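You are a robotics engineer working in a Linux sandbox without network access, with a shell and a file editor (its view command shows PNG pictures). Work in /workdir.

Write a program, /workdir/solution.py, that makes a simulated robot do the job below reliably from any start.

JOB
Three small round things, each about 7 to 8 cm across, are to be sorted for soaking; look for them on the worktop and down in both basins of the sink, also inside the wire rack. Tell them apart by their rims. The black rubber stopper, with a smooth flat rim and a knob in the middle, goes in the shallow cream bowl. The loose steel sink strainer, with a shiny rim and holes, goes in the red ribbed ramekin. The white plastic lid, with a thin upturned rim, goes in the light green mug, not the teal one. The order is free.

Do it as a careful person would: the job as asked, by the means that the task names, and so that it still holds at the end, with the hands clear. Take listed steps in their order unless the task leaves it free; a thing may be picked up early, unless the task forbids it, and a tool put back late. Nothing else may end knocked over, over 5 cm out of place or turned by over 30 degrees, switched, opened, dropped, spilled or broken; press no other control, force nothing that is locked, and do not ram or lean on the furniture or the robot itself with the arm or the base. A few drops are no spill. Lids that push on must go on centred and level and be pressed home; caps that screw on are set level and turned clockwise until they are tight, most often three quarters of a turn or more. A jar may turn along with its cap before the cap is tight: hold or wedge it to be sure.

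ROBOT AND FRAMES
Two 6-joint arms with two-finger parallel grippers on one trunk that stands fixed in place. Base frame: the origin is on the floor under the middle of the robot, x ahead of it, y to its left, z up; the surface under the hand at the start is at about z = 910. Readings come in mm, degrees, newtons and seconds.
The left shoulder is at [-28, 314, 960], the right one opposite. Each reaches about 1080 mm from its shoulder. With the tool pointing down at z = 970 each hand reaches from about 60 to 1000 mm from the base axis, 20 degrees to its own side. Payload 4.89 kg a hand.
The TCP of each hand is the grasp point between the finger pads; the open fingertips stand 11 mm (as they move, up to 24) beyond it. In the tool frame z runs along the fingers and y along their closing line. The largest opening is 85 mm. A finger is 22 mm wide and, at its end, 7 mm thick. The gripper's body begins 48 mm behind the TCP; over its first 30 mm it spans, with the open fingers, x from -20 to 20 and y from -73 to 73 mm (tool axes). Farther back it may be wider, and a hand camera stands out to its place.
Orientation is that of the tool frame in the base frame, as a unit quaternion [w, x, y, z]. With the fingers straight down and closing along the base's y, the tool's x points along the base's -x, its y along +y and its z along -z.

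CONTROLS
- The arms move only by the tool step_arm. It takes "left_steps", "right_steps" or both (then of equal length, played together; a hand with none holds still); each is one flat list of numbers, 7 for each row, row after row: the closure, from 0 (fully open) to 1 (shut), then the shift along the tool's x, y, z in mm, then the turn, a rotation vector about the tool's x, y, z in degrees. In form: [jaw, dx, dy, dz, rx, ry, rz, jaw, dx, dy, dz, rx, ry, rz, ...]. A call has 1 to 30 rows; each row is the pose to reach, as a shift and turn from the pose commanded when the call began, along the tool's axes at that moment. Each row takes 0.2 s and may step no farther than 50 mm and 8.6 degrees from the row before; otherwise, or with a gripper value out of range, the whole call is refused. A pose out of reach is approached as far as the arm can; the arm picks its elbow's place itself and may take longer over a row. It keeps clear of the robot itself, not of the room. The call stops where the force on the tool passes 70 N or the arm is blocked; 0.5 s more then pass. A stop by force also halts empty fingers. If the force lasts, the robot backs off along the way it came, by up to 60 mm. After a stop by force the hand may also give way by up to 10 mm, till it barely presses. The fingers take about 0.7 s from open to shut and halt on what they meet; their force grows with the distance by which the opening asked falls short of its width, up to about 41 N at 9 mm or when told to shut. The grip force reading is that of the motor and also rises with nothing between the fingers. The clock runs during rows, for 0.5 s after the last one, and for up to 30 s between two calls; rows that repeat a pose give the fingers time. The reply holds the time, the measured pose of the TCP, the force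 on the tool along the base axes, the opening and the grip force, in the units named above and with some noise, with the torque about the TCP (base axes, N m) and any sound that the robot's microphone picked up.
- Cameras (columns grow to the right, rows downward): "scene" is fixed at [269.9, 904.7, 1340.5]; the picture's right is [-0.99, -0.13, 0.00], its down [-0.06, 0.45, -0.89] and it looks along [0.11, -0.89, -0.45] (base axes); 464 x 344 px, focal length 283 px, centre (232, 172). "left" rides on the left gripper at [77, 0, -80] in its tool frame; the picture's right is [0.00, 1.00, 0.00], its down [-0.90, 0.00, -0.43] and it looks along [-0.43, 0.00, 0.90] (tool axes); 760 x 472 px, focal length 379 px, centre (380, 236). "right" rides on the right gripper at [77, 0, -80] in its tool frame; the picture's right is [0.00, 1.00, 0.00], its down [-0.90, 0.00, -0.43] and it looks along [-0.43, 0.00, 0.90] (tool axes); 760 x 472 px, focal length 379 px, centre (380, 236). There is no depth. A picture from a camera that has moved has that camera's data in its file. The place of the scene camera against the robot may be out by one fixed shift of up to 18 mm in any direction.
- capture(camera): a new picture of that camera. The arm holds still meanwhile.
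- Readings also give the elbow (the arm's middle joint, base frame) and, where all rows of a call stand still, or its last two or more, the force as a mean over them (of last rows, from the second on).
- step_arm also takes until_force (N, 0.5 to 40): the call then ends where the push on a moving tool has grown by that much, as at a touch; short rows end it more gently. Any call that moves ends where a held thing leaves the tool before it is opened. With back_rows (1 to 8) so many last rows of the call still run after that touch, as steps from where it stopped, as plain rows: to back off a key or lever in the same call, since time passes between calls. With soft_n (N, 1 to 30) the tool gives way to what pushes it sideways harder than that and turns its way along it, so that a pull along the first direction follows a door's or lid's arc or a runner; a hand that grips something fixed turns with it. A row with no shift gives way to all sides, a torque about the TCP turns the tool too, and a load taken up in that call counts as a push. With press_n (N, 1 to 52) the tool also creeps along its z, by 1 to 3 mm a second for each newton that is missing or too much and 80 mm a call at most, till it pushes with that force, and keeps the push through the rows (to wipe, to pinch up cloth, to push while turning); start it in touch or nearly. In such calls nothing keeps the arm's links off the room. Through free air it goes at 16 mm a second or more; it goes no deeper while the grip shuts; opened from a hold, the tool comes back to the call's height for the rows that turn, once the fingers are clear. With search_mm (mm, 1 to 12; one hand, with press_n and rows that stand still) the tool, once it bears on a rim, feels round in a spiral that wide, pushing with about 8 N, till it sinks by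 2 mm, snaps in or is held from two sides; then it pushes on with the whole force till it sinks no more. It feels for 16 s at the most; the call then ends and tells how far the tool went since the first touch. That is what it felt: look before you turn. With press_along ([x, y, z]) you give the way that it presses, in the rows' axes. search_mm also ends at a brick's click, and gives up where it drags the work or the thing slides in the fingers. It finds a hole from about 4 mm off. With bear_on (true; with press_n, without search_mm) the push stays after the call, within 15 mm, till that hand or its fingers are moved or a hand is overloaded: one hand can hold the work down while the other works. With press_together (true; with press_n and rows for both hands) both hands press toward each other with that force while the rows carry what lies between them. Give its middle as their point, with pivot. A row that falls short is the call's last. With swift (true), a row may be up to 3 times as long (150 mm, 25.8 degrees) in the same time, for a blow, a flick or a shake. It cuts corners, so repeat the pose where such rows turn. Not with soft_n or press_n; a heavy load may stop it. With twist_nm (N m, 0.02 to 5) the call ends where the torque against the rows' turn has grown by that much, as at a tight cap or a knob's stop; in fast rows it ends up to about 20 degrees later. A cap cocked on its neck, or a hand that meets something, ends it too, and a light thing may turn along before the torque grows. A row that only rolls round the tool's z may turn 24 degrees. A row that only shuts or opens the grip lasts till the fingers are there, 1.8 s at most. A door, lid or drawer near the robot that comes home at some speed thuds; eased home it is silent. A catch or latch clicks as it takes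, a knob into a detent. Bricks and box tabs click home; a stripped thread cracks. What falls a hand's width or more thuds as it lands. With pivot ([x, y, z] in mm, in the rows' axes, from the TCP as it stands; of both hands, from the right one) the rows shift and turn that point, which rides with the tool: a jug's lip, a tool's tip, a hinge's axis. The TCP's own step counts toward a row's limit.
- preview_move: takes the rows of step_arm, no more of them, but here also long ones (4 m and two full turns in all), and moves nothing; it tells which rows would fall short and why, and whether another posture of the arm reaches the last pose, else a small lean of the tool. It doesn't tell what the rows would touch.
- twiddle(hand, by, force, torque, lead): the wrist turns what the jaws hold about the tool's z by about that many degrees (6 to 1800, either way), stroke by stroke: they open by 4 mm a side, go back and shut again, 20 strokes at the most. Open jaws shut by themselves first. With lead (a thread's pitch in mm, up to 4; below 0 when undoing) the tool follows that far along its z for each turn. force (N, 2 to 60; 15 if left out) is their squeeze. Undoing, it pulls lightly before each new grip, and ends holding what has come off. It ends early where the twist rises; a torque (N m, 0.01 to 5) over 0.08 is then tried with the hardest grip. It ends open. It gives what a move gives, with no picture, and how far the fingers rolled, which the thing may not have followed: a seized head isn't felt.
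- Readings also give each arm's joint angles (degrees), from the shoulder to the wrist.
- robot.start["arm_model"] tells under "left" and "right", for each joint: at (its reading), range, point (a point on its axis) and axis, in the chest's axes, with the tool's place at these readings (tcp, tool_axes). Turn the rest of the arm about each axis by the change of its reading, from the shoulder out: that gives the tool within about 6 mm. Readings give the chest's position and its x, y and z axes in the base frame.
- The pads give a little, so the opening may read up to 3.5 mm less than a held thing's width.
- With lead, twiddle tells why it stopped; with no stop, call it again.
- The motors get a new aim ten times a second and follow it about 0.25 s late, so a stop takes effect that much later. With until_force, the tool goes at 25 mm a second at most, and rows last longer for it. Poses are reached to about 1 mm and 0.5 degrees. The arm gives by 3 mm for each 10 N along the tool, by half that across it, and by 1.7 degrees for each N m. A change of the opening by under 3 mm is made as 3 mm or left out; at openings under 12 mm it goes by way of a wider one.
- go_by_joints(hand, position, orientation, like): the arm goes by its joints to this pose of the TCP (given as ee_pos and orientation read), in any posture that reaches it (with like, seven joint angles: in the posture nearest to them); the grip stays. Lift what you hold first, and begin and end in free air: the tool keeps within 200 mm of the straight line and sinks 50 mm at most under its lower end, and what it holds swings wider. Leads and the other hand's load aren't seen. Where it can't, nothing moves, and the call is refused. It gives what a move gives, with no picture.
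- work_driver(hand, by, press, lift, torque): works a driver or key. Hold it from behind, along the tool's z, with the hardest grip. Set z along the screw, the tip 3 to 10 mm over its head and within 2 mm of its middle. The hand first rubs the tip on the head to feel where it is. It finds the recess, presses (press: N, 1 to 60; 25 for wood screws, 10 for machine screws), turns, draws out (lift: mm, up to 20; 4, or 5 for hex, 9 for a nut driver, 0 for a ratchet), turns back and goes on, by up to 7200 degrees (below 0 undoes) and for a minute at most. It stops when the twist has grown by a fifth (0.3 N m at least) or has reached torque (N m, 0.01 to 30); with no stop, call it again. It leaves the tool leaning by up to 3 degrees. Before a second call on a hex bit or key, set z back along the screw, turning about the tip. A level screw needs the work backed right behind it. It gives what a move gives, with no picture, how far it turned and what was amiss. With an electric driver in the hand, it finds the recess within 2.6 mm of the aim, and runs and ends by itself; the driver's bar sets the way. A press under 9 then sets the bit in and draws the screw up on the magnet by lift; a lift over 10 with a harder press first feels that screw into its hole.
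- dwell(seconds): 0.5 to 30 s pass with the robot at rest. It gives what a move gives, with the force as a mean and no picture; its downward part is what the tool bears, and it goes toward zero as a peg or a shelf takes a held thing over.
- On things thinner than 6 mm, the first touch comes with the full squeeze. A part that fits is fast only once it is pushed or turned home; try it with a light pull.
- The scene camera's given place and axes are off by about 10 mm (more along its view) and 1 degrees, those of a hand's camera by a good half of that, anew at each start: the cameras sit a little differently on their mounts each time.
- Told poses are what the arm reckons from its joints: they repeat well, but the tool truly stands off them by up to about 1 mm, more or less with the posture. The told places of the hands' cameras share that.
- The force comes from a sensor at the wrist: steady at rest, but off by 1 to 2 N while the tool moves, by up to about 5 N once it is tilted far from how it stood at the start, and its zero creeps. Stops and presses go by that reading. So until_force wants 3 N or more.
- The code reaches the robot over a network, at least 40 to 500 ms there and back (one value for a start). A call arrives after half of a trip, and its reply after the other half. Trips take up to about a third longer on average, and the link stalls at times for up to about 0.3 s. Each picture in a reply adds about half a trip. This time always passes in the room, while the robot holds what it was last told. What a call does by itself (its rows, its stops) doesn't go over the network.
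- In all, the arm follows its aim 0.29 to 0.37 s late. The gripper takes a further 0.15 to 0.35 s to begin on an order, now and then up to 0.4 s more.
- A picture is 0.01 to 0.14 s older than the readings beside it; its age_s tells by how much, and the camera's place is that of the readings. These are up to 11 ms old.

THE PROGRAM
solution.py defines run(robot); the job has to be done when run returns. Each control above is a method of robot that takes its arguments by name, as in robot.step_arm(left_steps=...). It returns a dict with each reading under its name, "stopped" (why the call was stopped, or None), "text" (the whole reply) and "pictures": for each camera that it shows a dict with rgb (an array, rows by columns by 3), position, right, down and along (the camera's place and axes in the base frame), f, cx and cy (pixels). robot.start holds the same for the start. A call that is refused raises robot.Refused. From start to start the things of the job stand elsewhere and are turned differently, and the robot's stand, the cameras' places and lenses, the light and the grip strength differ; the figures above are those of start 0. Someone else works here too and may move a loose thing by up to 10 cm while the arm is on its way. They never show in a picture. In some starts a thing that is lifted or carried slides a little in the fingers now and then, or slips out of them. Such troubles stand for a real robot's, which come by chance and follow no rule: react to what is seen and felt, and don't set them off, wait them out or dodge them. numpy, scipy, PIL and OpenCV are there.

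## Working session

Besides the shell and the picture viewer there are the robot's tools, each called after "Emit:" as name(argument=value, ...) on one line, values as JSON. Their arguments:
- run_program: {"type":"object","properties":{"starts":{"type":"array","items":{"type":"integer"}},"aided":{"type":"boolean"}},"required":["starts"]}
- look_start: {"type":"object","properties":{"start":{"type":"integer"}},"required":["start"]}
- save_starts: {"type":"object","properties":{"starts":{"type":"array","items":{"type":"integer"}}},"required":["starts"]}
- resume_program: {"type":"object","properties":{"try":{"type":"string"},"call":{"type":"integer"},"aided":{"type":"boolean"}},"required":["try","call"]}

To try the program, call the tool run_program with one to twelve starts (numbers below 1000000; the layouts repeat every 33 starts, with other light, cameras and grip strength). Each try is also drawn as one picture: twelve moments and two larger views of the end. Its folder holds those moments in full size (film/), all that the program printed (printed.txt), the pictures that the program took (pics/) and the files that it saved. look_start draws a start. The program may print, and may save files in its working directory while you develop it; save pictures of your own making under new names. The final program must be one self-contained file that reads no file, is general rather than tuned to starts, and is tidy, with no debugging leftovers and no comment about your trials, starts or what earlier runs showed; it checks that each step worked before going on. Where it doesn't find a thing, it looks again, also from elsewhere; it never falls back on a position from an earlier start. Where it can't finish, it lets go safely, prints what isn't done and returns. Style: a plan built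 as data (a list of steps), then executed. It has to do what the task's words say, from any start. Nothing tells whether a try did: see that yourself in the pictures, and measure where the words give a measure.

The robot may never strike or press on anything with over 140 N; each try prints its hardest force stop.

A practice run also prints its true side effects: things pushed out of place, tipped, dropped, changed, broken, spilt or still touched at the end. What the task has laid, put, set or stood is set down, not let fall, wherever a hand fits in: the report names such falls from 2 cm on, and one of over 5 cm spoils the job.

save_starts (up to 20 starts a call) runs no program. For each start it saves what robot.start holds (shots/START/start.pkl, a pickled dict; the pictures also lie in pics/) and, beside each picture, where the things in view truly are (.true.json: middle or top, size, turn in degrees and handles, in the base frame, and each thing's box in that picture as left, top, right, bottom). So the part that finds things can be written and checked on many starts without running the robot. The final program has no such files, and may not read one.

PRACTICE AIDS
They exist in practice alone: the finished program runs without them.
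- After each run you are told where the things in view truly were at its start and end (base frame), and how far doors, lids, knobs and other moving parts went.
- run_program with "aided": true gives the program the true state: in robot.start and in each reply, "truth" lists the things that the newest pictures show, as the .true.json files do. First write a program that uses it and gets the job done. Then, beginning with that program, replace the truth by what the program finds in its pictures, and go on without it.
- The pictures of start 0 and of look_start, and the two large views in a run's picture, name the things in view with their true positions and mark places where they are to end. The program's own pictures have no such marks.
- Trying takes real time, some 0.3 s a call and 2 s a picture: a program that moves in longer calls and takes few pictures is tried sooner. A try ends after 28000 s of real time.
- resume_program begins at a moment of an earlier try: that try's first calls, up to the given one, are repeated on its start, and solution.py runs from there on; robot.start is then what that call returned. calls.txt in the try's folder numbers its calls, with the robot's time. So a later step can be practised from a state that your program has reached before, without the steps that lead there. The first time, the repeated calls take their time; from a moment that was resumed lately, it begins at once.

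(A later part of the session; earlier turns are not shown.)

```bash
cd /workdir; cat src/p1_model.py
```

```text
"""Sort the sink stopper, the sink strainer and the plastic lid into their dishes.

Lengths are in mm. Poses are in the robot's base frame. The kitchen is described in the
sink's frame: the origin is the middle of the sink's front edge, the first axis runs to the
back, the second to the left. Every loose thing of the job is found in the pictures.
"""
import contextlib
import copy
import itertools
from dataclasses import dataclass

import cv2
import numpy as np
from scipy import ndimage, optimize
from scipy.spatial.transform import Rotation

UP = np.array([0.0, 0.0, 1.0])

# ---------------------------------------------------------------- the kitchen and its things

WORKTOP, WORKTOP_UNDERSIDE, WORKTOP_FRONT = 910.0, 880.0, -122.0
SINK_LENGTH, SINK_HALF_WIDTH, BASIN_FLOOR, DIVIDER_TOP = 460.0, 390.0, 638.0, 772.0
RACK_MIDDLE, RACK_HALF, RACK_FLOOR, RACK_TOP = (224.0, -189.0), (189.0, 158.0), 655.0, 755.0
DRAIN = (327.0, 151.0)

# Room that the arms leave alone, as capsules (one end, other end, radius).
KEEP_OUT = [
    ((513, 0, 910), (513, 0, 1210), 40),         # tap: riser, arc, spout and lever
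    ((513, 0, 1210), (480, 8, 1280), 32),
    ((480, 8, 1280), (416, 25, 1303), 32),
    ((416, 25, 1303), (345, 43, 1270), 32),
    ((345, 43, 1270), (303, 54, 1170), 34),
    ((513, 0, 1070), (453, -107, 1131), 28),
    ((520, -290, 915), (520, 370, 915), 65),     # ledge behind the sink
    ((530, 367, 910), (510, 367, 1000), 50),     # soap dispenser
    ((720, 230, 950), (720, 230, 960), 150),     # fruit bowl
    ((602, -346, 910), (602, -346, 1100), 80),   # vase and flowers
    ((602, -346, 1300), (602, -346, 1380), 185),
    ((428, -773, 910), (428, -773, 985), 55),    # back row of the worktop
    ((608, -810, 910), (608, -810, 1030), 60),
    ((518, -983, 910), (518, -983, 1040), 80),
    ((548, -1263, 910), (548, -1263, 980), 160),
    ((860, -1300, 1000), (860, -600, 1000), 190),
]


@dataclass(frozen=True)
class Thing:
    """A thing to be sorted, and how the fingers take it. Heights count from its foot."""
    name: str
    radius: float
    height: float
    width: float       # between the pads
    squeeze: float     # the opening that is asked for to hold it
    opening: float     # on the way in and out
    grip_z: float      # middle of the part that is gripped
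    tips_z: float      # lowest point of the fingertips
    side_lean: int     # degrees that the tool may lean along its closing line
    slack: float       # degrees that the thing may be off level when it is let go
    off_centre: float = 0    # how far beside its middle the pads take it
    handle: float = 0

    def distance(self, offsets):
        return corner_distance(norm(offsets[:, :2]) - self.radius, offsets[:, 2] - self.height)


@dataclass(frozen=True)
class Dish:
    """A dish on the worktop. Heights count from the worktop."""
    name: str
    radius: float
    height: float
    handle: float      # how far anything stands out beyond the rim
    seat_z: float      # where the foot of its thing is when the fingers open
    leeway: float      # a touch more than this over the seat is a touch on the rim
    narrow: bool       # too narrow for the fingers with the thing between them

    def distance(self, offsets):
        out, rise = norm(offsets[:, :2]) - self.radius, offsets[:, 2] - self.height
        wall = corner_distance(np.maximum(-4 - out, out), rise)
        return np.minimum(wall, corner_distance(np.maximum(-4 - out, out - self.handle), rise + 10))


STOPPER = Thing("sink stopper", 40.5, 25, 30, 18, 60, 17, 10.5, 0, 12)
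UPTURNED_STOPPER = Thing("upturned sink stopper", 40.5, 25, 79, 64, 85, 21, 11, 0, 15, 20)
STRAINER = Thing("sink strainer", 41, 31, 12, 0, 23, 25, 10.5, 15, 8)
LID = Thing("plastic lid", 31, 10, 62, 49, 80, 6, 1.5, 0, 45)
UPTURNED = {STOPPER: UPTURNED_STOPPER}    # what a fall may make of a thing
BOWL = Dish("cream bowl", 87, 45, 0, 8, 28, False)
RAMEKIN = Dish("red ramekin", 44.5, 46, 0, 24, 17, False)
MUG = Dish("light green mug", 42.5, 90, 40, 90, 6, True)

# Sights: a place in the sink's frame, the camera's distance, the slant of the view (mm back and
# to the left for each mm down) and the spin of the hand in degrees (None for any).
RIGHT_WORKTOP_SIGHTS = [
    ((150, -760, WORKTOP), 480, (0.15, 0), 0), ((120, -560, WORKTOP), 450, (0.15, 0.2), 80),
    ((100, -640, WORKTOP), 340, (0.5, 0), 0), ((130, -720, WORKTOP), 400, (0, -0.2), -80),
    ((60, -560, WORKTOP), 330, (0, 0), 40), ((60, -760, WORKTOP), 330, (0.3, 0), -40),
]
LEFT_WORKTOP_SIGHTS = [
    ((100, -450, WORKTOP), 450, (0.1, -0.2), 0), ((100, -480, WORKTOP), 420, (0.15, -0.2), 80),
    ((60, -500, WORKTOP), 330, (0.3, -0.5), 0), ((80, -480, WORKTOP), 370, (0, 0), -80),
    ((60, -560, WORKTOP), 330, (0, -0.2), 40), ((60, -560, WORKTOP), 330, (0.3, -0.3), -40),
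]
SINK_SIGHTS = [((224, -210, 700), 400, slant, None)
               for slant in ((0, 0), (0, 0.4), (0.4, 0), (-0.3, 0), (0, -0.45))]
SINK_SIGHTS += [((210, 200, BASIN_FLOOR), 460, (0.1, 0), None)]
SEARCH_SIGHTS = [((a, b, WORKTOP), 420, (0.2, 0), None) for a in (20, 300) for b in (-560, -860)]
SEARCH_SIGHTS += [((-40, b, WORKTOP), 400, (0, 0), None) for b in (-220, 150)]
SEARCH_SIGHTS += [((120, 520, WORKTOP), 420, (0.2, 0), None), ((100, -1120, WORKTOP), 420, (0, 0), None)]
SEARCH_SIGHTS += [((a, b, BASIN_FLOOR if b > 0 else RACK_FLOOR), 370, (0, 0), None)
                  for a in (130, 320) for b in (-280, -120, 130, 270)]

# Places for a held thing to pass: along the strip in front of the sink, and over the worktop.
CARRY_SPOTS = [(WORKTOP_FRONT / 2, b, WORKTOP + 60) for b in range(-440, 400, 75)]
CARRY_SPOTS += [(a, b, WORKTOP + 95) for a in range(-40, 400, 70) for b in range(-460, -1000, -70)]

PLAN = [
    ("find_sink", {}),
    ("calibrate", {"hand": "right", "sights": RIGHT_WORKTOP_SIGHTS}),
    ("place_sink", {}),
    ("calibrate", {"hand": "left", "sights": LEFT_WORKTOP_SIGHTS}),
    ("survey", {"hand": "left", "sights": SINK_SIGHTS}),
    ("place_sink", {}),
    ("map_room", {"items": [BOWL, MUG, RAMEKIN, LID, STOPPER, STRAINER]}),
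    ("sort", {"thing": LID, "dish": MUG}),
    ("sort", {"thing": STOPPER, "dish": BOWL}),
    ("sort", {"thing": STRAINER, "dish": RAMEKIN}),
    ("review", {}),
    ("clear_hands", {}),
]
ATTEMPTS = 10


class Trouble(Exception):
    """Something did not go as planned."""


class NoWay(Trouble):
    """An arm cannot get to where it is wanted."""


class Hopeless(Trouble):
    """Trying again would not help."""


class Blocked(Hopeless):
    """An arm has met something on a way that seemed free."""


class Lost(Trouble):
    """A thing or dish has to be looked for, beginning at a place."""

    def __init__(self, item, place, why):
        super().__init__(f"the {item.name} {why}")
        self.item, self.place = item, place


# ---------------------------------------------------------------- geometry

def dot(u, v):
    return np.einsum("...i,...i", u, v)


def norm(v):
    return np.sqrt(dot(v, v))


def turn_z(angle):
    return Rotation.from_rotvec([0, 0, angle]).as_matrix()


def tool_axes(angles):
    """Tool axes for rows of (yaw, pitch, roll) in degrees; all zero is straight down."""
    turned = Rotation.from_euler("ZYX", np.asarray(angles) * [1, -1, 1], degrees=True)
    return turned.as_matrix() * [-1, 1, -1]


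def capsule_distance(points, a, b, radius):
    line, rel = b - a, points - a
    t = np.clip(dot(rel, line) / dot(line, line), 0, 1)
    return norm(rel - t[..., None] * line) - radius


def corner_distance(u, v):
    """Signed distance to the solid where both u and v are negative."""
    return np.where(np.minimum(u, v) > 0, np.sqrt(u * u + v * v), np.maximum(u, v))


def circle(radius, count):
    angle = np.arange(count) * 2 * np.pi / count
    return radius * np.column_stack([np.cos(angle), np.sin(angle), np.zeros(count)])


# ---------------------------------------------------------------- the arms

def link_angle(gap):
    return np.arcsin((gap / 2 - 5.65) / 57.4)


def finger_reach(gap):
    """How far the fingertips stand beyond the TCP at this opening."""
    return 57.4 * np.cos(link_angle(gap)) - 32.9


def hand_balls(gap):
    """The hand as balls (x, y, z, radius) in its tool frame, without the very fingertips."""
    tip, swing = finger_reach(gap), link_angle(85.3) - link_angle(gap)
    knuckle = np.array([30.6 + 31.5 * np.cos(swing) + 4.1 * np.sin(swing),
                        -83.5 + 31.5 * np.sin(swing) - 4.1 * np.cos(swing)])
    joint = np.array([gap / 2 + 25.5, tip - 51])
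    finger = [(gap / 2 + 7, tip - 20), (gap / 2 + 8, tip - 35), (gap / 2 + 10, tip - 48)]
    finger += list(np.linspace(joint, knuckle, 5))
    balls = [(x, side * y, z, 8) for y, z in finger for side in (-1, 1) for x in (-6, 6)]
    balls += [(0, y, z, 21) for y, z in ((0, -65), (-22, -82), (22, -82), (-24, -100), (24, -100))]
    balls += [(0, 0, z, 43) for z in (-128, -155, -190, -225, -262)]
    balls += [(81, 0, -100, 24), (52, 0, -115, 12), (-45, 0, -95, 21), (-45, 0, -114, 21)]
    return np.array(balls, float)


@dataclass
class Hold:
    """A held thing with its foot and its upright axis in the tool frame."""
    thing: Thing
    foot: np.ndarray
    axes: np.ndarray

    def balls(self):
        ring = circle(self.thing.radius - 12, 10) + 12 * UP
        return np.column_stack([self.foot + ring @ self.axes.T, np.full(len(ring), 12.0)])


class Arm:
    """One arm. A posture is (bearing, upper arm, forearm, wrist link, side lean, spin) in rad."""
    UPPER, FORE, WRIST, TOOL, OFFSET = 425.0, 392.0, 100.0, 242.0, 134.0
    TRAVEL = np.array([650.0, 550.0, 400.0, 220.0, 220.0, 70.0])    # mm of motion for each rad

    def __init__(self, name, start):
        self.name = name
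        self.side = 1 if name == "left" else -1
        self.base = np.add(start["chest position"], start["arm_model"][name]["point"][0])
        self.mount = np.zeros(6)    # correction of the camera's told place and axes
        self.white = np.full(3, 200, np.float32)    # the worktop's colour in this camera
        self.misses = []            # tool poses in which the fingers got hold of nothing
        self.closure = 0.0
        self.hold = None
        self.read(start)

    def read(self, reply):
        w, x, y, z = reply[self.name + "_orientation"]
        self.tcp = np.array(reply[self.name + "_ee_pos"], float)
        self.axes = Rotation.from_quat([x, y, z, w]).as_matrix()
        self.gap = float(np.clip(reply[self.name + "_finger_gap"], 0, 85.3))
        self.posture = self.solve(self.tcp, self.axes)[0]

    @staticmethod
    def plane(bearing):
        out = np.stack([np.cos(bearing), np.sin(bearing), 0 * bearing], -1)
        return out, np.cross(UP, out)

    def chain(self, posture):
        """The links as capsules, the TCP and the tool axes."""
        out, left = self.plane(posture[..., 0])
        sin, cos = np.sin(posture)[..., None], np.cos(posture)[..., None]
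        upper, fore, link = (out * sin[..., i, :] + UP * cos[..., i, :] for i in (1, 2, 3))
        inward = -self.side * left
        z = np.cross(left, link) * cos[..., 4, :] - inward * sin[..., 4, :]
        x = -link * cos[..., 5, :] + np.cross(z, link) * sin[..., 5, :]
        shoulder = self.base + 138 * inward
        elbow = self.base + 7 * inward + self.UPPER * upper
        wrist = elbow + self.FORE * fore
        bend = wrist + (self.OFFSET - 7) * inward
        head = bend + self.WRIST * link
        links = [(shoulder, elbow + 131 * inward, 58), (elbow, elbow + 140 * inward, 64),
                 (elbow, wrist, 53), (wrist - 30 * inward, bend, 54), (bend - 10 * link, head, 52)]
        return links, head + self.TOOL * z, np.stack([x, np.cross(z, x), z], -1)

    def solve(self, tcp, axes):
        """The elbow-up posture for each pose, and whether the joints allow it."""
        x, z = axes[..., 0], axes[..., 2]
        head = tcp - self.TOOL * z - self.base
        span = np.maximum(np.hypot(head[..., 0], head[..., 1]), self.OFFSET)
        bearing = np.arctan2(head[..., 1], head[..., 0]) + self.side * np.arcsin(self.OFFSET / span)
        out, left = self.plane(bearing)
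        lean = np.arcsin(self.side * dot(z, left))
        pitch = np.arctan2(-z[..., 2], dot(z, out))
        link = out * np.sin(pitch)[..., None] + UP * np.cos(pitch)[..., None]
        spin = np.arctan2(dot(x, np.cross(z, link)), -dot(x, link))
        r, h = dot(head - self.WRIST * link, out), dot(head - self.WRIST * link, UP)
        cos = (r * r + h * h - self.UPPER ** 2 - self.FORE ** 2) / (2 * self.UPPER * self.FORE)
        bend = np.arccos(np.clip(cos, -1, 1))
        upper = np.arctan2(r, h) - np.arctan2(self.FORE * np.sin(bend),
                                              self.UPPER + self.FORE * np.cos(bend))
        posture = np.stack([bearing, upper, upper + bend, pitch, lean, spin], -1)
        return posture, self.allows(posture) & (span > self.OFFSET + 25)

    @staticmethod
    def allows(posture):
        bearing, upper, fore, pitch, lean, spin = np.degrees(np.moveaxis(posture, -1, 0))
        return ((abs(bearing) < 130) & (abs(upper - 15) < 85) & (abs(fore - upper - 84) < 72)
                & (abs(pitch - 90) < 65) & (abs(lean) < 50) & (abs(spin) < 170))

    def capsules(self):
        """The whole arm as it stands, for the other arm to keep off."""
        links, tcp, axes = self.chain(self.posture)
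        return links + [(tcp - 30 * axes[:, 2], tcp - self.TOOL * axes[:, 2], 95),
                        (self.base - 160 * UP, self.base + 10 * UP, 75)]

    def clearance(self, posture, room, gap, hold=None):
        """The least distance from the arm and its load to anything else, for each posture."""
        links, tcp, axes = self.chain(posture)
        balls = hand_balls(gap) if hold is None else np.vstack([hand_balls(gap), hold.balls()])
        hand = tcp[:, None] + balls[:, :3] @ np.swapaxes(axes, 1, 2)
        points, radii = [hand], [balls[:, 3]]
        for (a, b, radius), count, first in zip(links, (4, 2, 10, 5, 4), (0.4, 0, 0, 0, 0)):
            points.append(np.stack([a + t * (b - a) for t in np.linspace(first, 1, count)], 1))
            radii.append(np.full(count, radius))
        radii = np.concatenate(radii)
        free = room.distance(np.concatenate(points, 1).reshape(-1, 3), self, room.margin + 75)
        free = np.min(free.reshape(-1, len(radii)) - radii, 1)
        (shoulder, elbow, radius), big = links[0], balls[:, 3] > 20
        own = [(shoulder[:, None], elbow[:, None], radius + 10),
               (self.base, shoulder[:, None], 75), (self.base - 160 * UP, self.base, 80)]
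        for capsule in own:
            free = np.minimum(free, np.min(capsule_distance(hand[:, big], *capsule) - balls[big, 3], 1))
        # The shoulder's housing dips below the worktop. It moves little, so it needs less room.
        for point in (self.base + 1.3 * (shoulder - self.base), shoulder + 0.2 * (elbow - shoulder)):
            free = np.minimum(free, 4 * (room.furniture_distance(point) - 62))
        return free


# ---------------------------------------------------------------- what the arms must not touch

def outside_rack(local):
    """How far places in the sink's frame lie outside the rack's rim."""
    u, v = (abs(local[..., i] - RACK_MIDDLE[i]) - RACK_HALF[i] for i in (0, 1))
    return np.maximum(np.maximum(u, v), (u + v + 38) / np.sqrt(2))


class Room:
    """The kitchen as far as it is known: the sink's place, the things seen, the rack's load."""
    MARGIN = 30.0
    CELL, GRID_CORNER, GRID_SHAPE = 4.0, np.array([0.0, -390.0, 650.0]), (116, 98, 60)

    def __init__(self, arms):
        self.arms = arms
        self.places = {}        # thing or dish -> its foot
        self.margin = self.MARGIN + 40    # kept on the way; more till the sink is placed exactly
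        self.rack_load = None   # distance to what lies in the rack, on a grid
        self.set_sink((0, 0, 0))

    def without(self, thing, arms=False):
        """The same room with a thing taken out, and with the arms out of each other's way."""
        room = copy.copy(self)
        room.places = {item: foot for item, foot in self.places.items() if item is not thing}
        room.arms = [] if arms else self.arms
        return room

    def set_sink(self, pose):
        self.sink = np.array(pose, float)
        self.origin, self.axes = np.array([pose[0], pose[1], 0.0]), turn_z(pose[2])

    def to_sink(self, points):
        return (points - self.origin) @ self.axes

    def to_base(self, points):
        return np.asarray(points, float) @ self.axes.T + self.origin

    def zone_floor(self, point):
        """The height of what a thing at this place stands on."""
        a, b, _ = self.to_sink(point)
        if not (0 < a < SINK_LENGTH and abs(b) < SINK_HALF_WIDTH):
            return WORKTOP
        return BASIN_FLOOR if b > 0 else RACK_FLOOR

    def way_from_under(self, thing):
        """The level shift that brings a thing out from under the rims of the dishes next to it."""
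        shift = np.zeros(3)
        for dish, foot in self.places.items():
            away = (self.places[thing] - foot) * (1 - UP)
            if isinstance(dish, Dish) and norm(away) > 0.8 * dish.radius:
                shift += away * max((dish.radius + thing.radius + 6) / norm(away) - 1, 0)
        return shift

    def kept_out(self, point):
        local = self.to_sink(point)
        return any(capsule_distance(local, np.array(a), np.array(b), radius) < -20 for a, b, radius in KEEP_OUT)

    def furniture_distance(self, points):
        a, b, z = np.moveaxis(self.to_sink(points), -1, 0)
        inset = 3 + 20 * np.clip((WORKTOP_UNDERSIDE - z) / 240, 0, 1)
        wall = np.minimum(np.minimum(a, SINK_LENGTH - a), SINK_HALF_WIDTH - abs(b)) - inset
        top = corner_distance(np.maximum(wall, WORKTOP_FRONT - a), z - WORKTOP)
        divider = corner_distance(abs(b) - 20, z - DIVIDER_TOP - 3)
        return np.minimum(np.minimum(top, divider), z - BASIN_FLOOR)

    def rack_distance(self, local):
        outside = outside_rack(local)
        slope = 0.22 * np.maximum(RACK_TOP - local[..., 2], 0)
        free = corner_distance(abs(outside + slope) - 2, local[..., 2] - RACK_TOP)
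        if self.rack_load is None:
            return np.minimum(free, corner_distance(outside, local[..., 2] - RACK_TOP - 80))
        cell = np.moveaxis((local - self.GRID_CORNER) / self.CELL, -1, 0)
        load = ndimage.map_coordinates(self.rack_load, cell, order=1, cval=200)
        return np.minimum(free, load)

    def distance(self, points, arm, enough):
        """The distance from each point to the nearest obstacle; beyond enough it is not exact."""
        free = self.furniture_distance(points)
        low = points[:, 2] < WORKTOP
        free[low] = np.minimum(free[low], self.rack_distance(self.to_sink(points[low])))
        x, y, z = points.T.copy()

        def round_about(a, b, reach):
            (x0, y0, z0), (x1, y1, z1) = np.minimum(a, b) - reach, np.maximum(a, b) + reach
            return np.flatnonzero((x > x0) & (x < x1) & (y > y0) & (y < y1) & (z > z0) & (z < z1))

        capsules = [(self.to_base(a), self.to_base(b), radius) for a, b, radius in KEEP_OUT]
        capsules.append((700 * UP, 1700 * UP, 70))    # the robot's mast
        capsules += [c for other in self.arms if other is not arm for c in other.capsules()]
        for a, b, radius in capsules:
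            near = round_about(a, b, radius + enough)
            free[near] = np.minimum(free[near], capsule_distance(points[near], a, b, radius))
        for item, foot in self.places.items():
            near = round_about(foot, foot + item.height * UP, item.radius + item.handle + enough)
            free[near] = np.minimum(free[near], item.distance(points[near] - foot))
        return free


def find_route(arm, start, goal, room):
    """Postures that lead from the start to the goal without touching anything."""
    rng = np.random.default_rng(0)
    ends = np.minimum(arm.clearance(np.array([start, goal]), room, arm.gap, arm.hold), room.margin) - 2
    hand_ends = room.to_sink(arm.chain(np.array([start, goal]))[1])
    front = min(WORKTOP_FRONT + 80, hand_ends[:, 0].min() - 10) if arm.hold else -np.inf

    def length(a, b):
        return norm((a - b) * Arm.TRAVEL)

    def passable(way):
        wanted = np.minimum(ends[0] + 0.12 * length(way, start), ends[1] + 0.12 * length(way, goal))
        free = arm.clearance(way, room, arm.gap, arm.hold) >= np.minimum(wanted, room.margin)
        return free & (room.to_sink(arm.chain(way)[1])[:, 0] > front)

    def straight(a, b):
        return passable(np.linspace(a, b, int(length(a, b) / 18) + 2)).all()

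    def shortened(way):
        for _ in range(70):
            if len(way) < 3:
                break
            i, j = np.sort(rng.choice(len(way) - 1, 2, replace=False))
            a, b = (way[k] + rng.random() * (way[k + 1] - way[k]) for k in (i, j))
            if straight(a, b):
                way = way[:i + 1] + [a, b] + way[j + 1:]
        kept = [way[0]]
        for via, following in zip(way[1:], way[2:]):
            if not straight(kept[-1], following):
                kept.append(via)
        return kept[1:] + way[-1:]

    if straight(start, goal):
        return [goal]
    share = np.clip(rng.uniform(-0.3, 1.3, (2500, 1)), 0, 1)
    spread = np.linspace(100, 400, 2500)[:, None] * [1, 1, 1, 0.12, 0.12, 0.08] / Arm.TRAVEL
    aims = start + share * (goal - start) + rng.normal(0, spread)
    trees = [[[start]], [[goal]]]    # ways that grow from either end until two of them meet
    for turn, aim in enumerate(aims[Arm.allows(aims)]):
        own, other = trees[turn % 2], trees[1 - turn % 2]
        way = own[np.argmin(length(np.array([way[-1] for way in own]), aim))]
        new = way[-1] + (aim - way[-1]) * min(1, rng.uniform(60, 260) / length(aim, way[-1]))
        if straight(way[-1], new):
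            own.append(way + [new])
            mate = other[np.argmin(length(np.array([way[-1] for way in other]), new))]
            if straight(new, mate[-1]):
                whole = own[-1] + mate[::-1]
                return shortened(whole[::-1] if turn % 2 else whole)
    raise NoWay(f"the {arm.name} arm has no free way")
```

```bash
cd /workdir; cat src/p2_view.py src/p3_detect.py
```

```text
# ---------------------------------------------------------------- pictures

class View:
    """A picture with its camera; a hand's picture knows what the hand itself hides."""

    def __init__(self, picture, arm=None):
        self.rgb, self.arm = picture["rgb"], arm
        self.focal = picture["f"]
        self.centre = np.array([picture["cx"], picture["cy"]]) - 0.5
        self.told_place = np.array(picture["position"], float)
        told = np.column_stack([picture["right"], picture["down"], picture["along"]])
        self.told_axes = Rotation.from_matrix(told).as_matrix()
        if arm:
            self.tcp, self.tool, self.gap, self.hold = arm.tcp, arm.axes, arm.gap, arm.hold

    def camera(self, mount=None):
        if mount is None:
            mount = self.arm.mount if self.arm else np.zeros(6)
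        twist = Rotation.from_rotvec(mount[3:], degrees=True).as_matrix()
        return self.told_place + self.told_axes @ mount[:3], self.told_axes @ twist

    def project(self, points):
        place, axes = self.camera()
        rel = (points - place) @ axes
        return self.centre + self.focal * rel[..., :2] / np.maximum(rel[..., 2:], 1)

    def on_plane(self, pixels, z, mount=None):
        place, axes = self.camera(mount)
        rays = np.column_stack([(pixels - self.centre) / self.focal, np.ones(len(pixels))]) @ axes.T
        return place + rays * (z - place[2]) / rays[:, 2:]

    def unhidden(self, with_load=False):
        """The pixels that show neither the fingers nor what they hold."""
        mask = np.ones(self.rgb.shape[:2], np.uint8)
        if not self.arm:
            return mask
        pad = 1.5 if self.arm.mount.any() else 10
        tip, half = finger_reach(self.gap), self.gap / 2
        sections = [(11, half, half + 8, tip), (11, half, half + 15, tip - 7),
                    (12, half, half + 16, tip - 36), (15, half - 1, half + 35, tip - 46),
                    (19, max(half - 22, 0), 76, -60)]
        solids = [np.array([(sx * (x + pad), side * y, z + pad) for x, y0, y1, z in pair
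                            for sx in (-1, 1) for y in (y0 - pad, y1 + pad)])
                  for pair in zip(sections, sections[1:]) for side in (-1, 1)]
        if self.hold and not with_load:
            rim = circle(self.hold.thing.radius + 4, 24)
            body = np.vstack([rim - 4 * UP, rim + self.hold.thing.height * UP])
            solids.append(self.hold.foot + body @ self.hold.axes.T)
        for solid in solids:
            pixels = np.clip(self.project(self.tcp + solid @ self.tool.T), -3000, 3000)
            cv2.fillConvexPoly(mask, cv2.convexHull(pixels.astype(np.int32)), 0)
        return mask

    def sample(self, points, with_load=False):
        """The colours at a grid of points, and which of them are in sight."""
        pixels = np.clip(self.project(points), -9, 9999).astype(np.float32)
        colour = cv2.remap(self.rgb, pixels, None, cv2.INTER_CUBIC, borderMode=cv2.BORDER_REPLICATE)
        seen = cv2.remap(self.unhidden(with_load), pixels, None, cv2.INTER_NEAREST)
        return colour.astype(np.float32), seen > 0


def level_grid(a_range, b_range, z, step):
    a, b = np.meshgrid(np.arange(*a_range, step), np.arange(*b_range, step), indexing="ij")
    return np.dstack([a, b, np.full(a.shape, z)]).astype(float)


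def blur(image, sigma):
    return cv2.GaussianBlur(image, (0, 0), sigma)


def slide(image, kernel):
    return cv2.filter2D(image.astype(np.float32), -1, kernel.astype(np.float32),
                        borderType=cv2.BORDER_CONSTANT)


def peak(score):
    """The row and column of a map's highest point, to a fraction of a cell."""
    i, j = np.unravel_index(np.argmax(score), score.shape)
    padded = np.pad(score, 1, mode="edge")
    lines = padded[i:i + 3, j + 1], padded[i + 1, j:j + 3]
    return np.array([i, j]) + [0.5 * (a - c) / min(a - 2 * b + c, -1e-9) for a, b, c in lines]


def worktop_inset(local):
    """How far places in the sink's frame lie inside the worktop's edges."""
    a, b = local[..., 0], local[..., 1]
    hole = corner_distance(abs(a - SINK_LENGTH / 2) - SINK_LENGTH / 2, abs(b) - SINK_HALF_WIDTH)
    return np.minimum(hole, a - WORKTOP_FRONT)


def spot_sink(views):
    """The sink's rough pose: where a dark opening of its size lies in a bright worktop."""
    step = 10
    grid = level_grid((-600, 1800), (-1300, 1900), WORKTOP, step)
    evidence = np.zeros(grid.shape[:2], np.float32)
    for view in views:
        colour, seen = view.sample(grid)
        seen &= norm(grid - view.told_place) < 1400
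        level = np.log(colour.min(-1) + 10)
        evidence += seen * np.clip(3 * (level - np.percentile(level[seen], 90) + 0.5), -1, 1)
    offsets = level_grid((-700, 701), (-700, 701), 0, step)
    middle, best = np.array([SINK_LENGTH / 2, 0, 0]), (-np.inf, None)
    for yaw in np.radians(np.arange(-75, 76, 2.5)):
        local = offsets @ turn_z(yaw) + middle
        a, b = local[..., 0], abs(local[..., 1])
        around = (a > WORKTOP_FRONT) & (a < SINK_LENGTH) & (b < SINK_HALF_WIDTH + 120)
        score = slide(evidence, around * np.where(worktop_inset(local) > 0, 1.0, -0.6))
        if score.max() > best[0]:
            origin = grid[0, 0] + np.append(peak(score) * step, 0) - turn_z(yaw) @ middle
            best = score.max(), (origin[0], origin[1], yaw)
    return np.array(best[1])


def fit_sink(views, rough):
    """Refine the sink's pose on the bright worktop's edges: in front, and round the sink."""
    edge = [(0, b, -1, 0) for b in range(-350, 351, 10)]    # a place, and the way into the worktop
    edge += [(a, -SINK_HALF_WIDTH, 0, -1) for a in range(40, int(SINK_LENGTH) - 40, 5)]
    edge += [(WORKTOP_FRONT, b, 1, 0) for b in range(-1000, 351, 15)]
    edge = np.array(edge, float)
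    edge, inward = np.pad(edge[:, :2], ((0, 0), (0, 1))), np.pad(edge[:, 2:], ((0, 0), (0, 1)))
    images = [(view, np.log(blur(view.rgb.min(-1).astype(np.float32), 1) + 10), view.unhidden())
              for view in views]
    scale = np.array([1, 1, 500])

    def mismatch(x, width):
        axes = turn_z(x[2] / scale[2])
        rim, normal = edge @ axes.T + [x[0], x[1], 0], inward @ axes.T
        total = np.sum((x - rough * scale) ** 2) / 200
        for view, level, mask in images:
            face_seen = dot(view.camera()[0] - rim, normal) < 0
            line = rim + np.where(face_seen, WORKTOP_UNDERSIDE, WORKTOP)[:, None] * UP
            steps = np.array([-1, -0.6, -0.2, 0.2, 0.6, 1])[:, None, None] * width
            pixels = np.clip(view.project(line + steps * normal), -9, 9999).astype(np.float32)
            values = cv2.remap(level, pixels, None, cv2.INTER_LINEAR)
            seen = cv2.remap(mask, pixels, None, cv2.INTER_NEAREST).all(0)
            total -= np.sum(seen * np.tanh(values[3:].mean(0) - values[:3].mean(0)))
        return total

    def refined(x):
        for width in (40, 15, 6):
            simplex = x + np.vstack([np.zeros(3), np.eye(3) * width / 2])
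            x = optimize.minimize(mismatch, x, (width,), "Nelder-Mead",
                                  options={"initial_simplex": simplex, "xatol": 0.2, "fatol": 0.2}).x
        return x

    fits = [refined(rough * scale + turn_z(rough[2]) @ [0, b, 0]) for b in (-35, 0, 35)]
    return min(fits, key=lambda x: mismatch(x, 6)) / scale


def speckle_matches(views, room, reach):
    """Pixels in pairs of views that show the same speckles of the worktop."""
    half = 22
    local = level_grid((WORKTOP_FRONT, 460), (-1050, 0), WORKTOP, 1)
    grid, flats = room.to_base(local), []
    for view in views:
        colour, seen = view.sample(grid)
        level = np.log(colour.mean(-1) + 20)
        usable = seen & (worktop_inset(local) > 12) & (norm(grid - view.camera()[0]) < 650)
        flats.append((view, np.clip(blur(level, 1.2) - blur(level, 4), -0.04, 0.04),
                      ndimage.minimum_filter(usable, 2 * half + 9)))
    border, matches = half + reach, []
    for (one, flat_1, ok_1), (two, flat_2, ok_2) in itertools.combinations(flats, 2):
        found = []
        for i in range(border, grid.shape[0] - border, 36):
            for j in range(border, grid.shape[1] - border, 36):
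                if not (ok_1[i, j] and ok_2[i, j]):
                    continue
                patch = flat_1[i - half:i + half + 1, j - half:j + half + 1]
                area = flat_2[i - border:i + border + 1, j - border:j + border + 1]
                score = cv2.matchTemplate(area, patch, cv2.TM_CCOEFF_NORMED)
                if score.max() > 0.6:
                    shift = room.axes @ np.append(peak(score) - reach, 0)
                    found.append((one.project(grid[i, j]), two.project(grid[i, j] + shift)))
        if len(found) >= 5:
            matches.append((one, two, *np.swapaxes(found, 0, 1)))
    return matches


def fit_mount(arm, views, room):
    """Correct the hand camera's mount so that its views of the worktop agree; True if they do."""
    for reach, scales in ((30, (6, 2, 0.7)), (5, (0.4,))):
        matches = speckle_matches(views, room, reach)
        if len(matches) < 3:
            return False

        def errors(mount):
            gaps = [one.on_plane(p, WORKTOP, mount) - two.on_plane(q, WORKTOP, mount)
                    for one, two, p, q in matches]
            return np.concatenate([np.vstack(gaps)[:, :2].ravel(), mount / [30, 30, 30, 3, 3, 3]])

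        for scale in scales:
            arm.mount = optimize.least_squares(errors, arm.mount, loss="cauchy", f_scale=scale).x
    return np.sum(abs(errors(arm.mount)) < 0.6) > max(100, 0.5 * len(errors(arm.mount)))


# ---------------------------------------------------------------- finding round things

RED, YELLOW, GREEN = (1, -1.6, 0.6), (0, 1, -1), (-0.5, 1, -0.5)


def ramp(value, low, high):
    return np.clip((value - low) / (high - low), 0, 1)


def in_sight(room, view, local):
    """Which points, in the sink's frame, are near enough and not hidden by the worktop or a dish."""
    eye, top = room.to_sink(view.camera()[0]), local[..., 2].max()
    seen = norm(local - eye) < 750

    def crossing(z):
        return local + (z - local[..., 2:]) / (eye[2] - local[..., 2:]) * (eye - local)

    for z in (WORKTOP, WORKTOP_UNDERSIDE):
        if top < WORKTOP_UNDERSIDE and eye[2] > z:
            a, b, _ = np.moveaxis(crossing(z), -1, 0)
            seen &= (a > 0) & (a < SINK_LENGTH) & (abs(b) < SINK_HALF_WIDTH)
    for dish, foot in room.places.items():
        mouth = room.to_sink(foot) + dish.height * UP
        if isinstance(dish, Dish) and WORKTOP <= top < mouth[2] - 8:
            seen &= norm(crossing(mouth[2]) - mouth) > dish.radius + 4
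    return seen


def levels(view, room, local):
    """The log of the colours at a grid of points, with the worktop's as zero; and which are seen."""
    colour, seen = view.sample(room.to_base(local))
    return np.log((colour + 8) / (view.arm.white + 8)), seen & in_sight(room, view, local)


def edges(level):
    """The strength and twice the direction of the edge at each cell, as one complex number."""
    down, across = np.gradient(blur(level, 0.8), axis=(0, 1))
    return (dot(down, down) - dot(across, across) + 2j * dot(down, across)) / 3


class Place:
    """What a view shows in level rings round a place where a round thing may stand."""

    def __init__(self, view, room, foot):
        self.view, self.room, self.foot = view, room, foot

    def rings(self, inner, outer, z, count=96):
        radii = np.arange(inner, outer + 0.5)[:, None, None]
        return levels(self.view, self.room, self.room.to_sink(self.foot) + radii * circle(1, count) + z * UP)

    def shades(self, inner, outer, z):
        level, seen = self.rings(inner, outer, z)
        return level[seen] if seen.any() else np.full((1, 3), np.nan)

    def grey(self, inner, outer, z, percent=50):
        return np.percentile(self.shades(inner, outer, z).mean(1), percent)

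    def tint(self, weights, inner, outer, z, percent=50):
        return np.percentile(self.shades(inner, outer, z) @ weights, percent)

    def colourful(self, inner, outer, z):
        return np.ptp(np.median(self.shades(inner, outer, z), 0))

    def edge_band(self, inner, outer, z):
        level, seen = self.rings(inner - 2, outer + 2, z, int(np.pi * (inner + outer)))
        return edges(level)[2:-2][seen[2:-2]]

    def roundness(self, inner, outer, z, faint):
        """1 where edges in a band run round the place, -1 where they run out from it."""
        edge = self.edge_band(inner, outer, z)
        return np.sum(edge.real / (abs(edge) + faint ** 2)) / max(len(edge), 1)

    def roughness(self, inner, outer, z, percent):
        return np.percentile(np.sqrt(abs(np.append(self.edge_band(inner, outer, z), 0))), percent)

    def spokes(self, count, inner, outer, z):
        """How much of the shading round a band repeats so many times."""
        level, seen = self.rings(inner, outer, z, 8 * count)
        grey = level.mean(-1)
        detail = np.clip(grey - ndimage.uniform_filter1d(grey, 8, mode="wrap"), -0.2, 0.2) * seen
        waves = (detail * np.exp(0.25j * np.pi * np.arange(8 * count))).reshape(len(grey), 8, -1)
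        return abs(waves.sum((0, 2))).sum() / (abs(detail).sum() + 0.01 * seen.size)


def is_lid(place):
    """A plain white disc, without the worktop's speckles."""
    grey, round_about = place.grey(0, 24, 7), place.grey(36, 46, 0)
    white = max(ramp(grey, -0.7, -0.45), ramp(grey, -1.6, -1.2) * ramp(grey - round_about, 0.4, 0.8))
    plain = ramp(place.roughness(4, 22, 7, 90) * np.exp(grey), 0.035, 0.018)
    return white * plain * ramp(grey - round_about, -0.03, 0.06) * ramp(place.colourful(0, 24, 7), 0.3, 0.18)


def may_be_drain(place):
    """On the basin's floor, and either at the drain's place or within a bright ring."""
    a, b, z = place.room.to_sink(place.foot)
    ringed = place.grey(45, 53, 0) > place.grey(59, 67, 0) + 0.2
    return z < RACK_FLOOR - 1 and (ringed or np.hypot(a - DRAIN[0], b - DRAIN[1]) < 16)


def is_stopper(place):
    """A black disc with a smooth rim and nothing shiny; only its knob tells it from the drain."""
    grey, round_about = place.grey(22, 38, 6), place.grey(45, 53, 0)
    black = ramp(grey, -1.0, -1.4) * ramp(grey - round_about, -0.1, -0.35)
    black *= ramp(place.tint(GREEN, 28, 38, 6), 0.27, 0.18) * ramp(place.colourful(0, 36, 6), 0.7, 0.45)
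    matt = ramp(max(place.grey(24, 36, 6, 85), place.grey(0, 5, 26, 75)) - grey, 1.1, 0.75)
    knob = place.roundness(18, 20, 24, 0.02)
    return black * matt * (ramp(knob, 0.38, 0.5) if may_be_drain(place) else 0.6 + 0.4 * ramp(knob, 0.05, 0.3))


def is_upturned_stopper(place):
    """A plain dark disc."""
    grey = place.grey(10, 37, 24)
    dark = ramp(grey, -0.7, -1.1) * ramp(grey - place.grey(45, 53, 24), -0.1, -0.35)
    plain = ramp(place.roughness(6, 35, 24, 95) * np.exp(grey), 0.025, 0.014)
    return dark * plain * ramp(place.colourful(0, 36, 24), 0.7, 0.45) * (not may_be_drain(place))


def is_strainer(place):
    """A ring of slots round a dark floor with a shiny pin."""
    slots = ramp(max(place.spokes(16, 26, 31, 9), place.spokes(16, 29, 34, 13)), 0.24, 0.4)
    pin = ramp(place.grey(0, 5, 28, 75) - place.grey(9, 17, 8, 70), 0.3, 0.8)
    return slots * pin * ramp(place.tint(RED, 20, 38, 15, 75), 0.6, 0.3)


def is_bowl(place):
    """Cream right up to its rim."""
    cream = ramp(place.tint(YELLOW, 55, 82, 42) - place.tint(YELLOW, 94, 104, 42, 30), 0.03, 0.08)
    return cream * ramp(place.grey(55, 82, 42, 10), -1.2, -0.8)


def is_ramekin(place):
    """Red at its rim and not within."""
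    rim, within = place.tint(RED, 42, 47, 45, 92), place.tint(RED, 30, 38, 45, 90)
    return ramp(rim, 0.15, 0.35) * ramp(within, 0.65, 0.4)


def is_mug(place):
    """Green inside; in teal, blue is as strong as green."""
    green = min(place.tint((-1, 1, 0), 32, 40, 89, 25), 2 * place.tint(YELLOW, 32, 40, 89, 25))
    return ramp(green, 0.05, 0.25)


@dataclass(frozen=True)
class Sign:
    """How an item is known: by a round rim, and by a test of what lies within it."""
    radius: float
    rise: float
    faint: float       # edges weaker than this hardly count
    test: object
    least: float       # the score that it takes to be sure


SIGNS = {LID: Sign(31, 7, 0.008, is_lid, 0.45), STOPPER: Sign(41, 6, 0.02, is_stopper, 0.42),
         STRAINER: Sign(40, 23, 0.03, is_strainer, 0.33), BOWL: Sign(88, 42, 0.008, is_bowl, 0.35),
         RAMEKIN: Sign(44, 45, 0.02, is_ramekin, 0.3), MUG: Sign(41.5, 89, 0.015, is_mug, 0.36),
         UPTURNED_STOPPER: Sign(40.5, 23, 0.02, is_upturned_stopper, 0.42)}
ZONES = {WORKTOP: ((WORKTOP_FRONT, 600), (-1250, 700)),
         BASIN_FLOOR: ((40, SINK_LENGTH - 40), (40, SINK_HALF_WIDTH - 40)),
         RACK_FLOOR: ((40, SINK_LENGTH - 40), (40 - SINK_HALF_WIDTH, -40))}
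# The dishes out of which the fingers can take a thing.
OPEN_DISHES = {LID: [BOWL], STOPPER: [BOWL], STRAINER: [BOWL, RAMEKIN]}


def visible_part(view, room, floor, a_range, b_range):
    """The ranges cut down to what the view shows of a floor; None if it shows none of it."""
    local = level_grid(a_range, b_range, floor + 20, 10)
    if not local.size:
        return None
    seen = view.sample(room.to_base(local))[1] & in_sight(room, view, local)
    places = local[seen & ((worktop_inset(local) > 0) == (floor >= WORKTOP))]
    return [(column.min() - 10, column.max() + 10) for column in places.T[:2]] if len(places) else None


def rims(sign, view, room, floor, a_range, b_range, count=12):
    """The places on a floor that best show a rim of the sign's size, each with its score."""
    pad = int(sign.radius) + 3
    local = level_grid(*np.add([a_range, b_range], [-pad, pad]), floor + sign.rise, 1)
    level, seen = levels(view, room, local)
    edge = edges(level)
    edge *= seen / (abs(edge) / 2 + blur(abs(edge), 3) + sign.faint ** 2)
    offset = np.add.outer(np.arange(-pad, pad + 1), 1j * np.arange(-pad, pad + 1))
    ring = ramp(abs(abs(offset) - sign.radius), 2, 1)
    ring = ring / ring.sum() * np.exp(2j * np.angle(offset))
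    fit = slide(edge.real, ring.real) + slide(edge.imag, ring.imag)
    fit = (fit / np.sqrt(np.maximum(slide(seen, abs(ring)), 0.4)))[pad:-pad, pad:-pad]
    for _ in range(count):
        score, cell = fit.max(), peak(fit)
        if score < 0.15:
            return
        foot = np.array([a_range[0] + cell[0], b_range[0] + cell[1], floor])
        cv2.circle(fit, (round(cell[1]), round(cell[0])), 12, 0, -1)
        if (worktop_inset(foot) > 0) == (floor >= WORKTOP):
            yield score, room.to_base(foot)


def zones(item, room):
    """Where an item may stand: floors with their ranges, and the room that may hide it there."""
    for floor, ranges in ZONES.items():
        if isinstance(item, Thing) or floor == WORKTOP:
            yield floor, ranges, room.without(item)
    for dish in OPEN_DISHES.get(item, []):
        if dish in room.places:
            play = dish.radius - item.radius + 5
            ranges = [(middle - play, middle + play) for middle in room.to_sink(room.places[dish])[:2]]
            yield WORKTOP + dish.seat_z, ranges, room.without(dish)


def detect(item, view, whole_room, near=None, within=0):
    """The best score for the item in a view, and its foot.

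    With near, only places round it count, and that place itself is believed more readily.
    """
    best = 0.0, None
    for floor, ranges, room in zones(item, whole_room):
        if near is not None:
            ranges = [(max(low, middle - within), min(high, middle + within))
                      for (low, high), middle in zip(ranges, room.to_sink(near))]
        ranges = visible_part(view, room, floor, *ranges)
        for score, foot in rims(SIGNS[item], view, room, floor, *ranges) if ranges else []:
            if near is not None and norm(foot - near) < 10:
                score *= 1.7
            if score > best[0] and not room.kept_out(foot + 10 * UP):
                score *= np.nan_to_num(SIGNS[item].test(Place(view, room, foot)))
                best = max(best, (score, foot), key=lambda found: found[0])
    return best


def worktop_colour(views, room):
    local = level_grid((WORKTOP_FRONT + 15, 400), (-1000, -400), WORKTOP, 5)
    samples = [view.sample(room.to_base(local)) for view in views]
    return np.median(np.vstack([colour[seen] for colour, seen in samples]), 0)


def is_bare(spot, views):
    """Whether the views that show a spot on the worktop show nothing but worktop round it."""
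    grid = level_grid((-60, 61), (-60, 61), 0, 2)
    disc, plain = norm(grid) < 52, []
    for view in views:
        colour, seen = view.sample(spot + grid)
        if seen[disc].all():
            plain.append(np.ptp(np.log(blur(colour, 3)[disc] + 8), axis=0).max() < 0.22)
    return bool(plain) and np.mean(plain) > 0.5


# The least contrast of a thing in its dish, over the middle of the floor or along one streak
# (as when it stands on edge). The lid is pale on a dark floor, the others are dark.
CONTRASTS = {LID: (0.8, 1.45), STOPPER: (-1.5, -1.5), UPTURNED_STOPPER: (-1.5, -1.5), STRAINER: (-1.1, -1.1)}


def inside_contrast(thing, dish, view, room):
    """How clearly a dish's floor shows the thing's shade; 1 or more is a yes."""
    middle, reach = room.to_sink(room.places[dish]), dish.radius - 6
    grid = level_grid((-reach, reach), (-reach, reach), 15, 1)
    level, seen = levels(view, room.without(dish), middle + grid)
    eye, out = room.to_sink(view.camera()[0]) - middle, norm(grid[..., :2])
    mouth = grid + (eye - grid) * (dish.height - 15) / (eye[2] - 15)
    seen &= (norm(mouth[..., :2]) < reach) & (out < reach)
    if not seen[out < 24].any():
        return 0.0
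    for_patch, for_streak = np.abs(CONTRASTS[thing])
    shade = blur(level.mean(-1), 1.5) * np.sign(CONTRASTS[thing][0])
    shade -= np.percentile(shade[seen], 4)
    floor = np.where(seen & (out < reach - 6), shade, 0).astype(np.float32)
    ends = np.rint(20 + circle(19, 24)[:, :2]).astype(int).tolist()
    lines = [cv2.line(np.zeros((41, 41), np.uint8), ends[i], ends[i + 12], 1) for i in range(12)]
    streak = max(cv2.erode(floor, line, borderValue=0).max() for line in lines)
    return max(np.percentile(shade[seen & (out < 24)], 30) / for_patch, streak / for_streak)


def carve_rack(views, room, skip):
    """A distance grid of the rack's load: cells that look coloured or bright from all sides."""
    local = Room.GRID_CORNER + Room.CELL * np.moveaxis(np.indices(Room.GRID_SHAPE), 0, -1)
    local = local.reshape(Room.GRID_SHAPE[0], -1, 3)
    tallest = RACK_TOP + np.clip(80 + 0.75 * outside_rack(local), 5, 80)    # tall things lean on the rim
    solid = (local[..., 2] < tallest) & (room.furniture_distance(room.to_base(local)) > 8)
    for foot in skip:
        solid &= norm(local[..., :2] - room.to_sink(foot)[:2]) > 46
    floor = level_grid((60, 400), (-330, -50), RACK_FLOOR, 4)
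    for view in views:
        colour, seen = view.sample(room.to_base(floor))
        if np.mean(seen & in_sight(room, view, floor)) < 0.6:
            continue
        grey = colour[seen & (colour.max(-1) < np.percentile(colour[seen].max(-1), 60))].mean(0)
        level = np.log((blur(view.rgb.astype(np.float32), 1) + 12) / (grey + 12))
        full = (np.ptp(level, axis=-1) > 0.5) | (level.min(-1) > 1.0)
        full = ndimage.binary_opening(ndimage.binary_closing(full), iterations=2)
        empty = (~full & (view.unhidden() > 0)).astype(np.uint8)
        empty[:4] = empty[-4:] = empty[:, :4] = empty[:, -4:] = 0
        pixels = view.project(room.to_base(local)).astype(np.float32)
        looked_through = cv2.remap(empty, pixels, None, cv2.INTER_NEAREST) > 0
        solid &= ~(looked_through & in_sight(room, view, local))
    solid = ndimage.binary_opening(solid.reshape(Room.GRID_SHAPE))
    outside, inside = ndimage.distance_transform_edt(~solid), ndimage.distance_transform_edt(solid)
    return Room.CELL * np.where(solid, 0.5 - inside, outside - 0.5)
```

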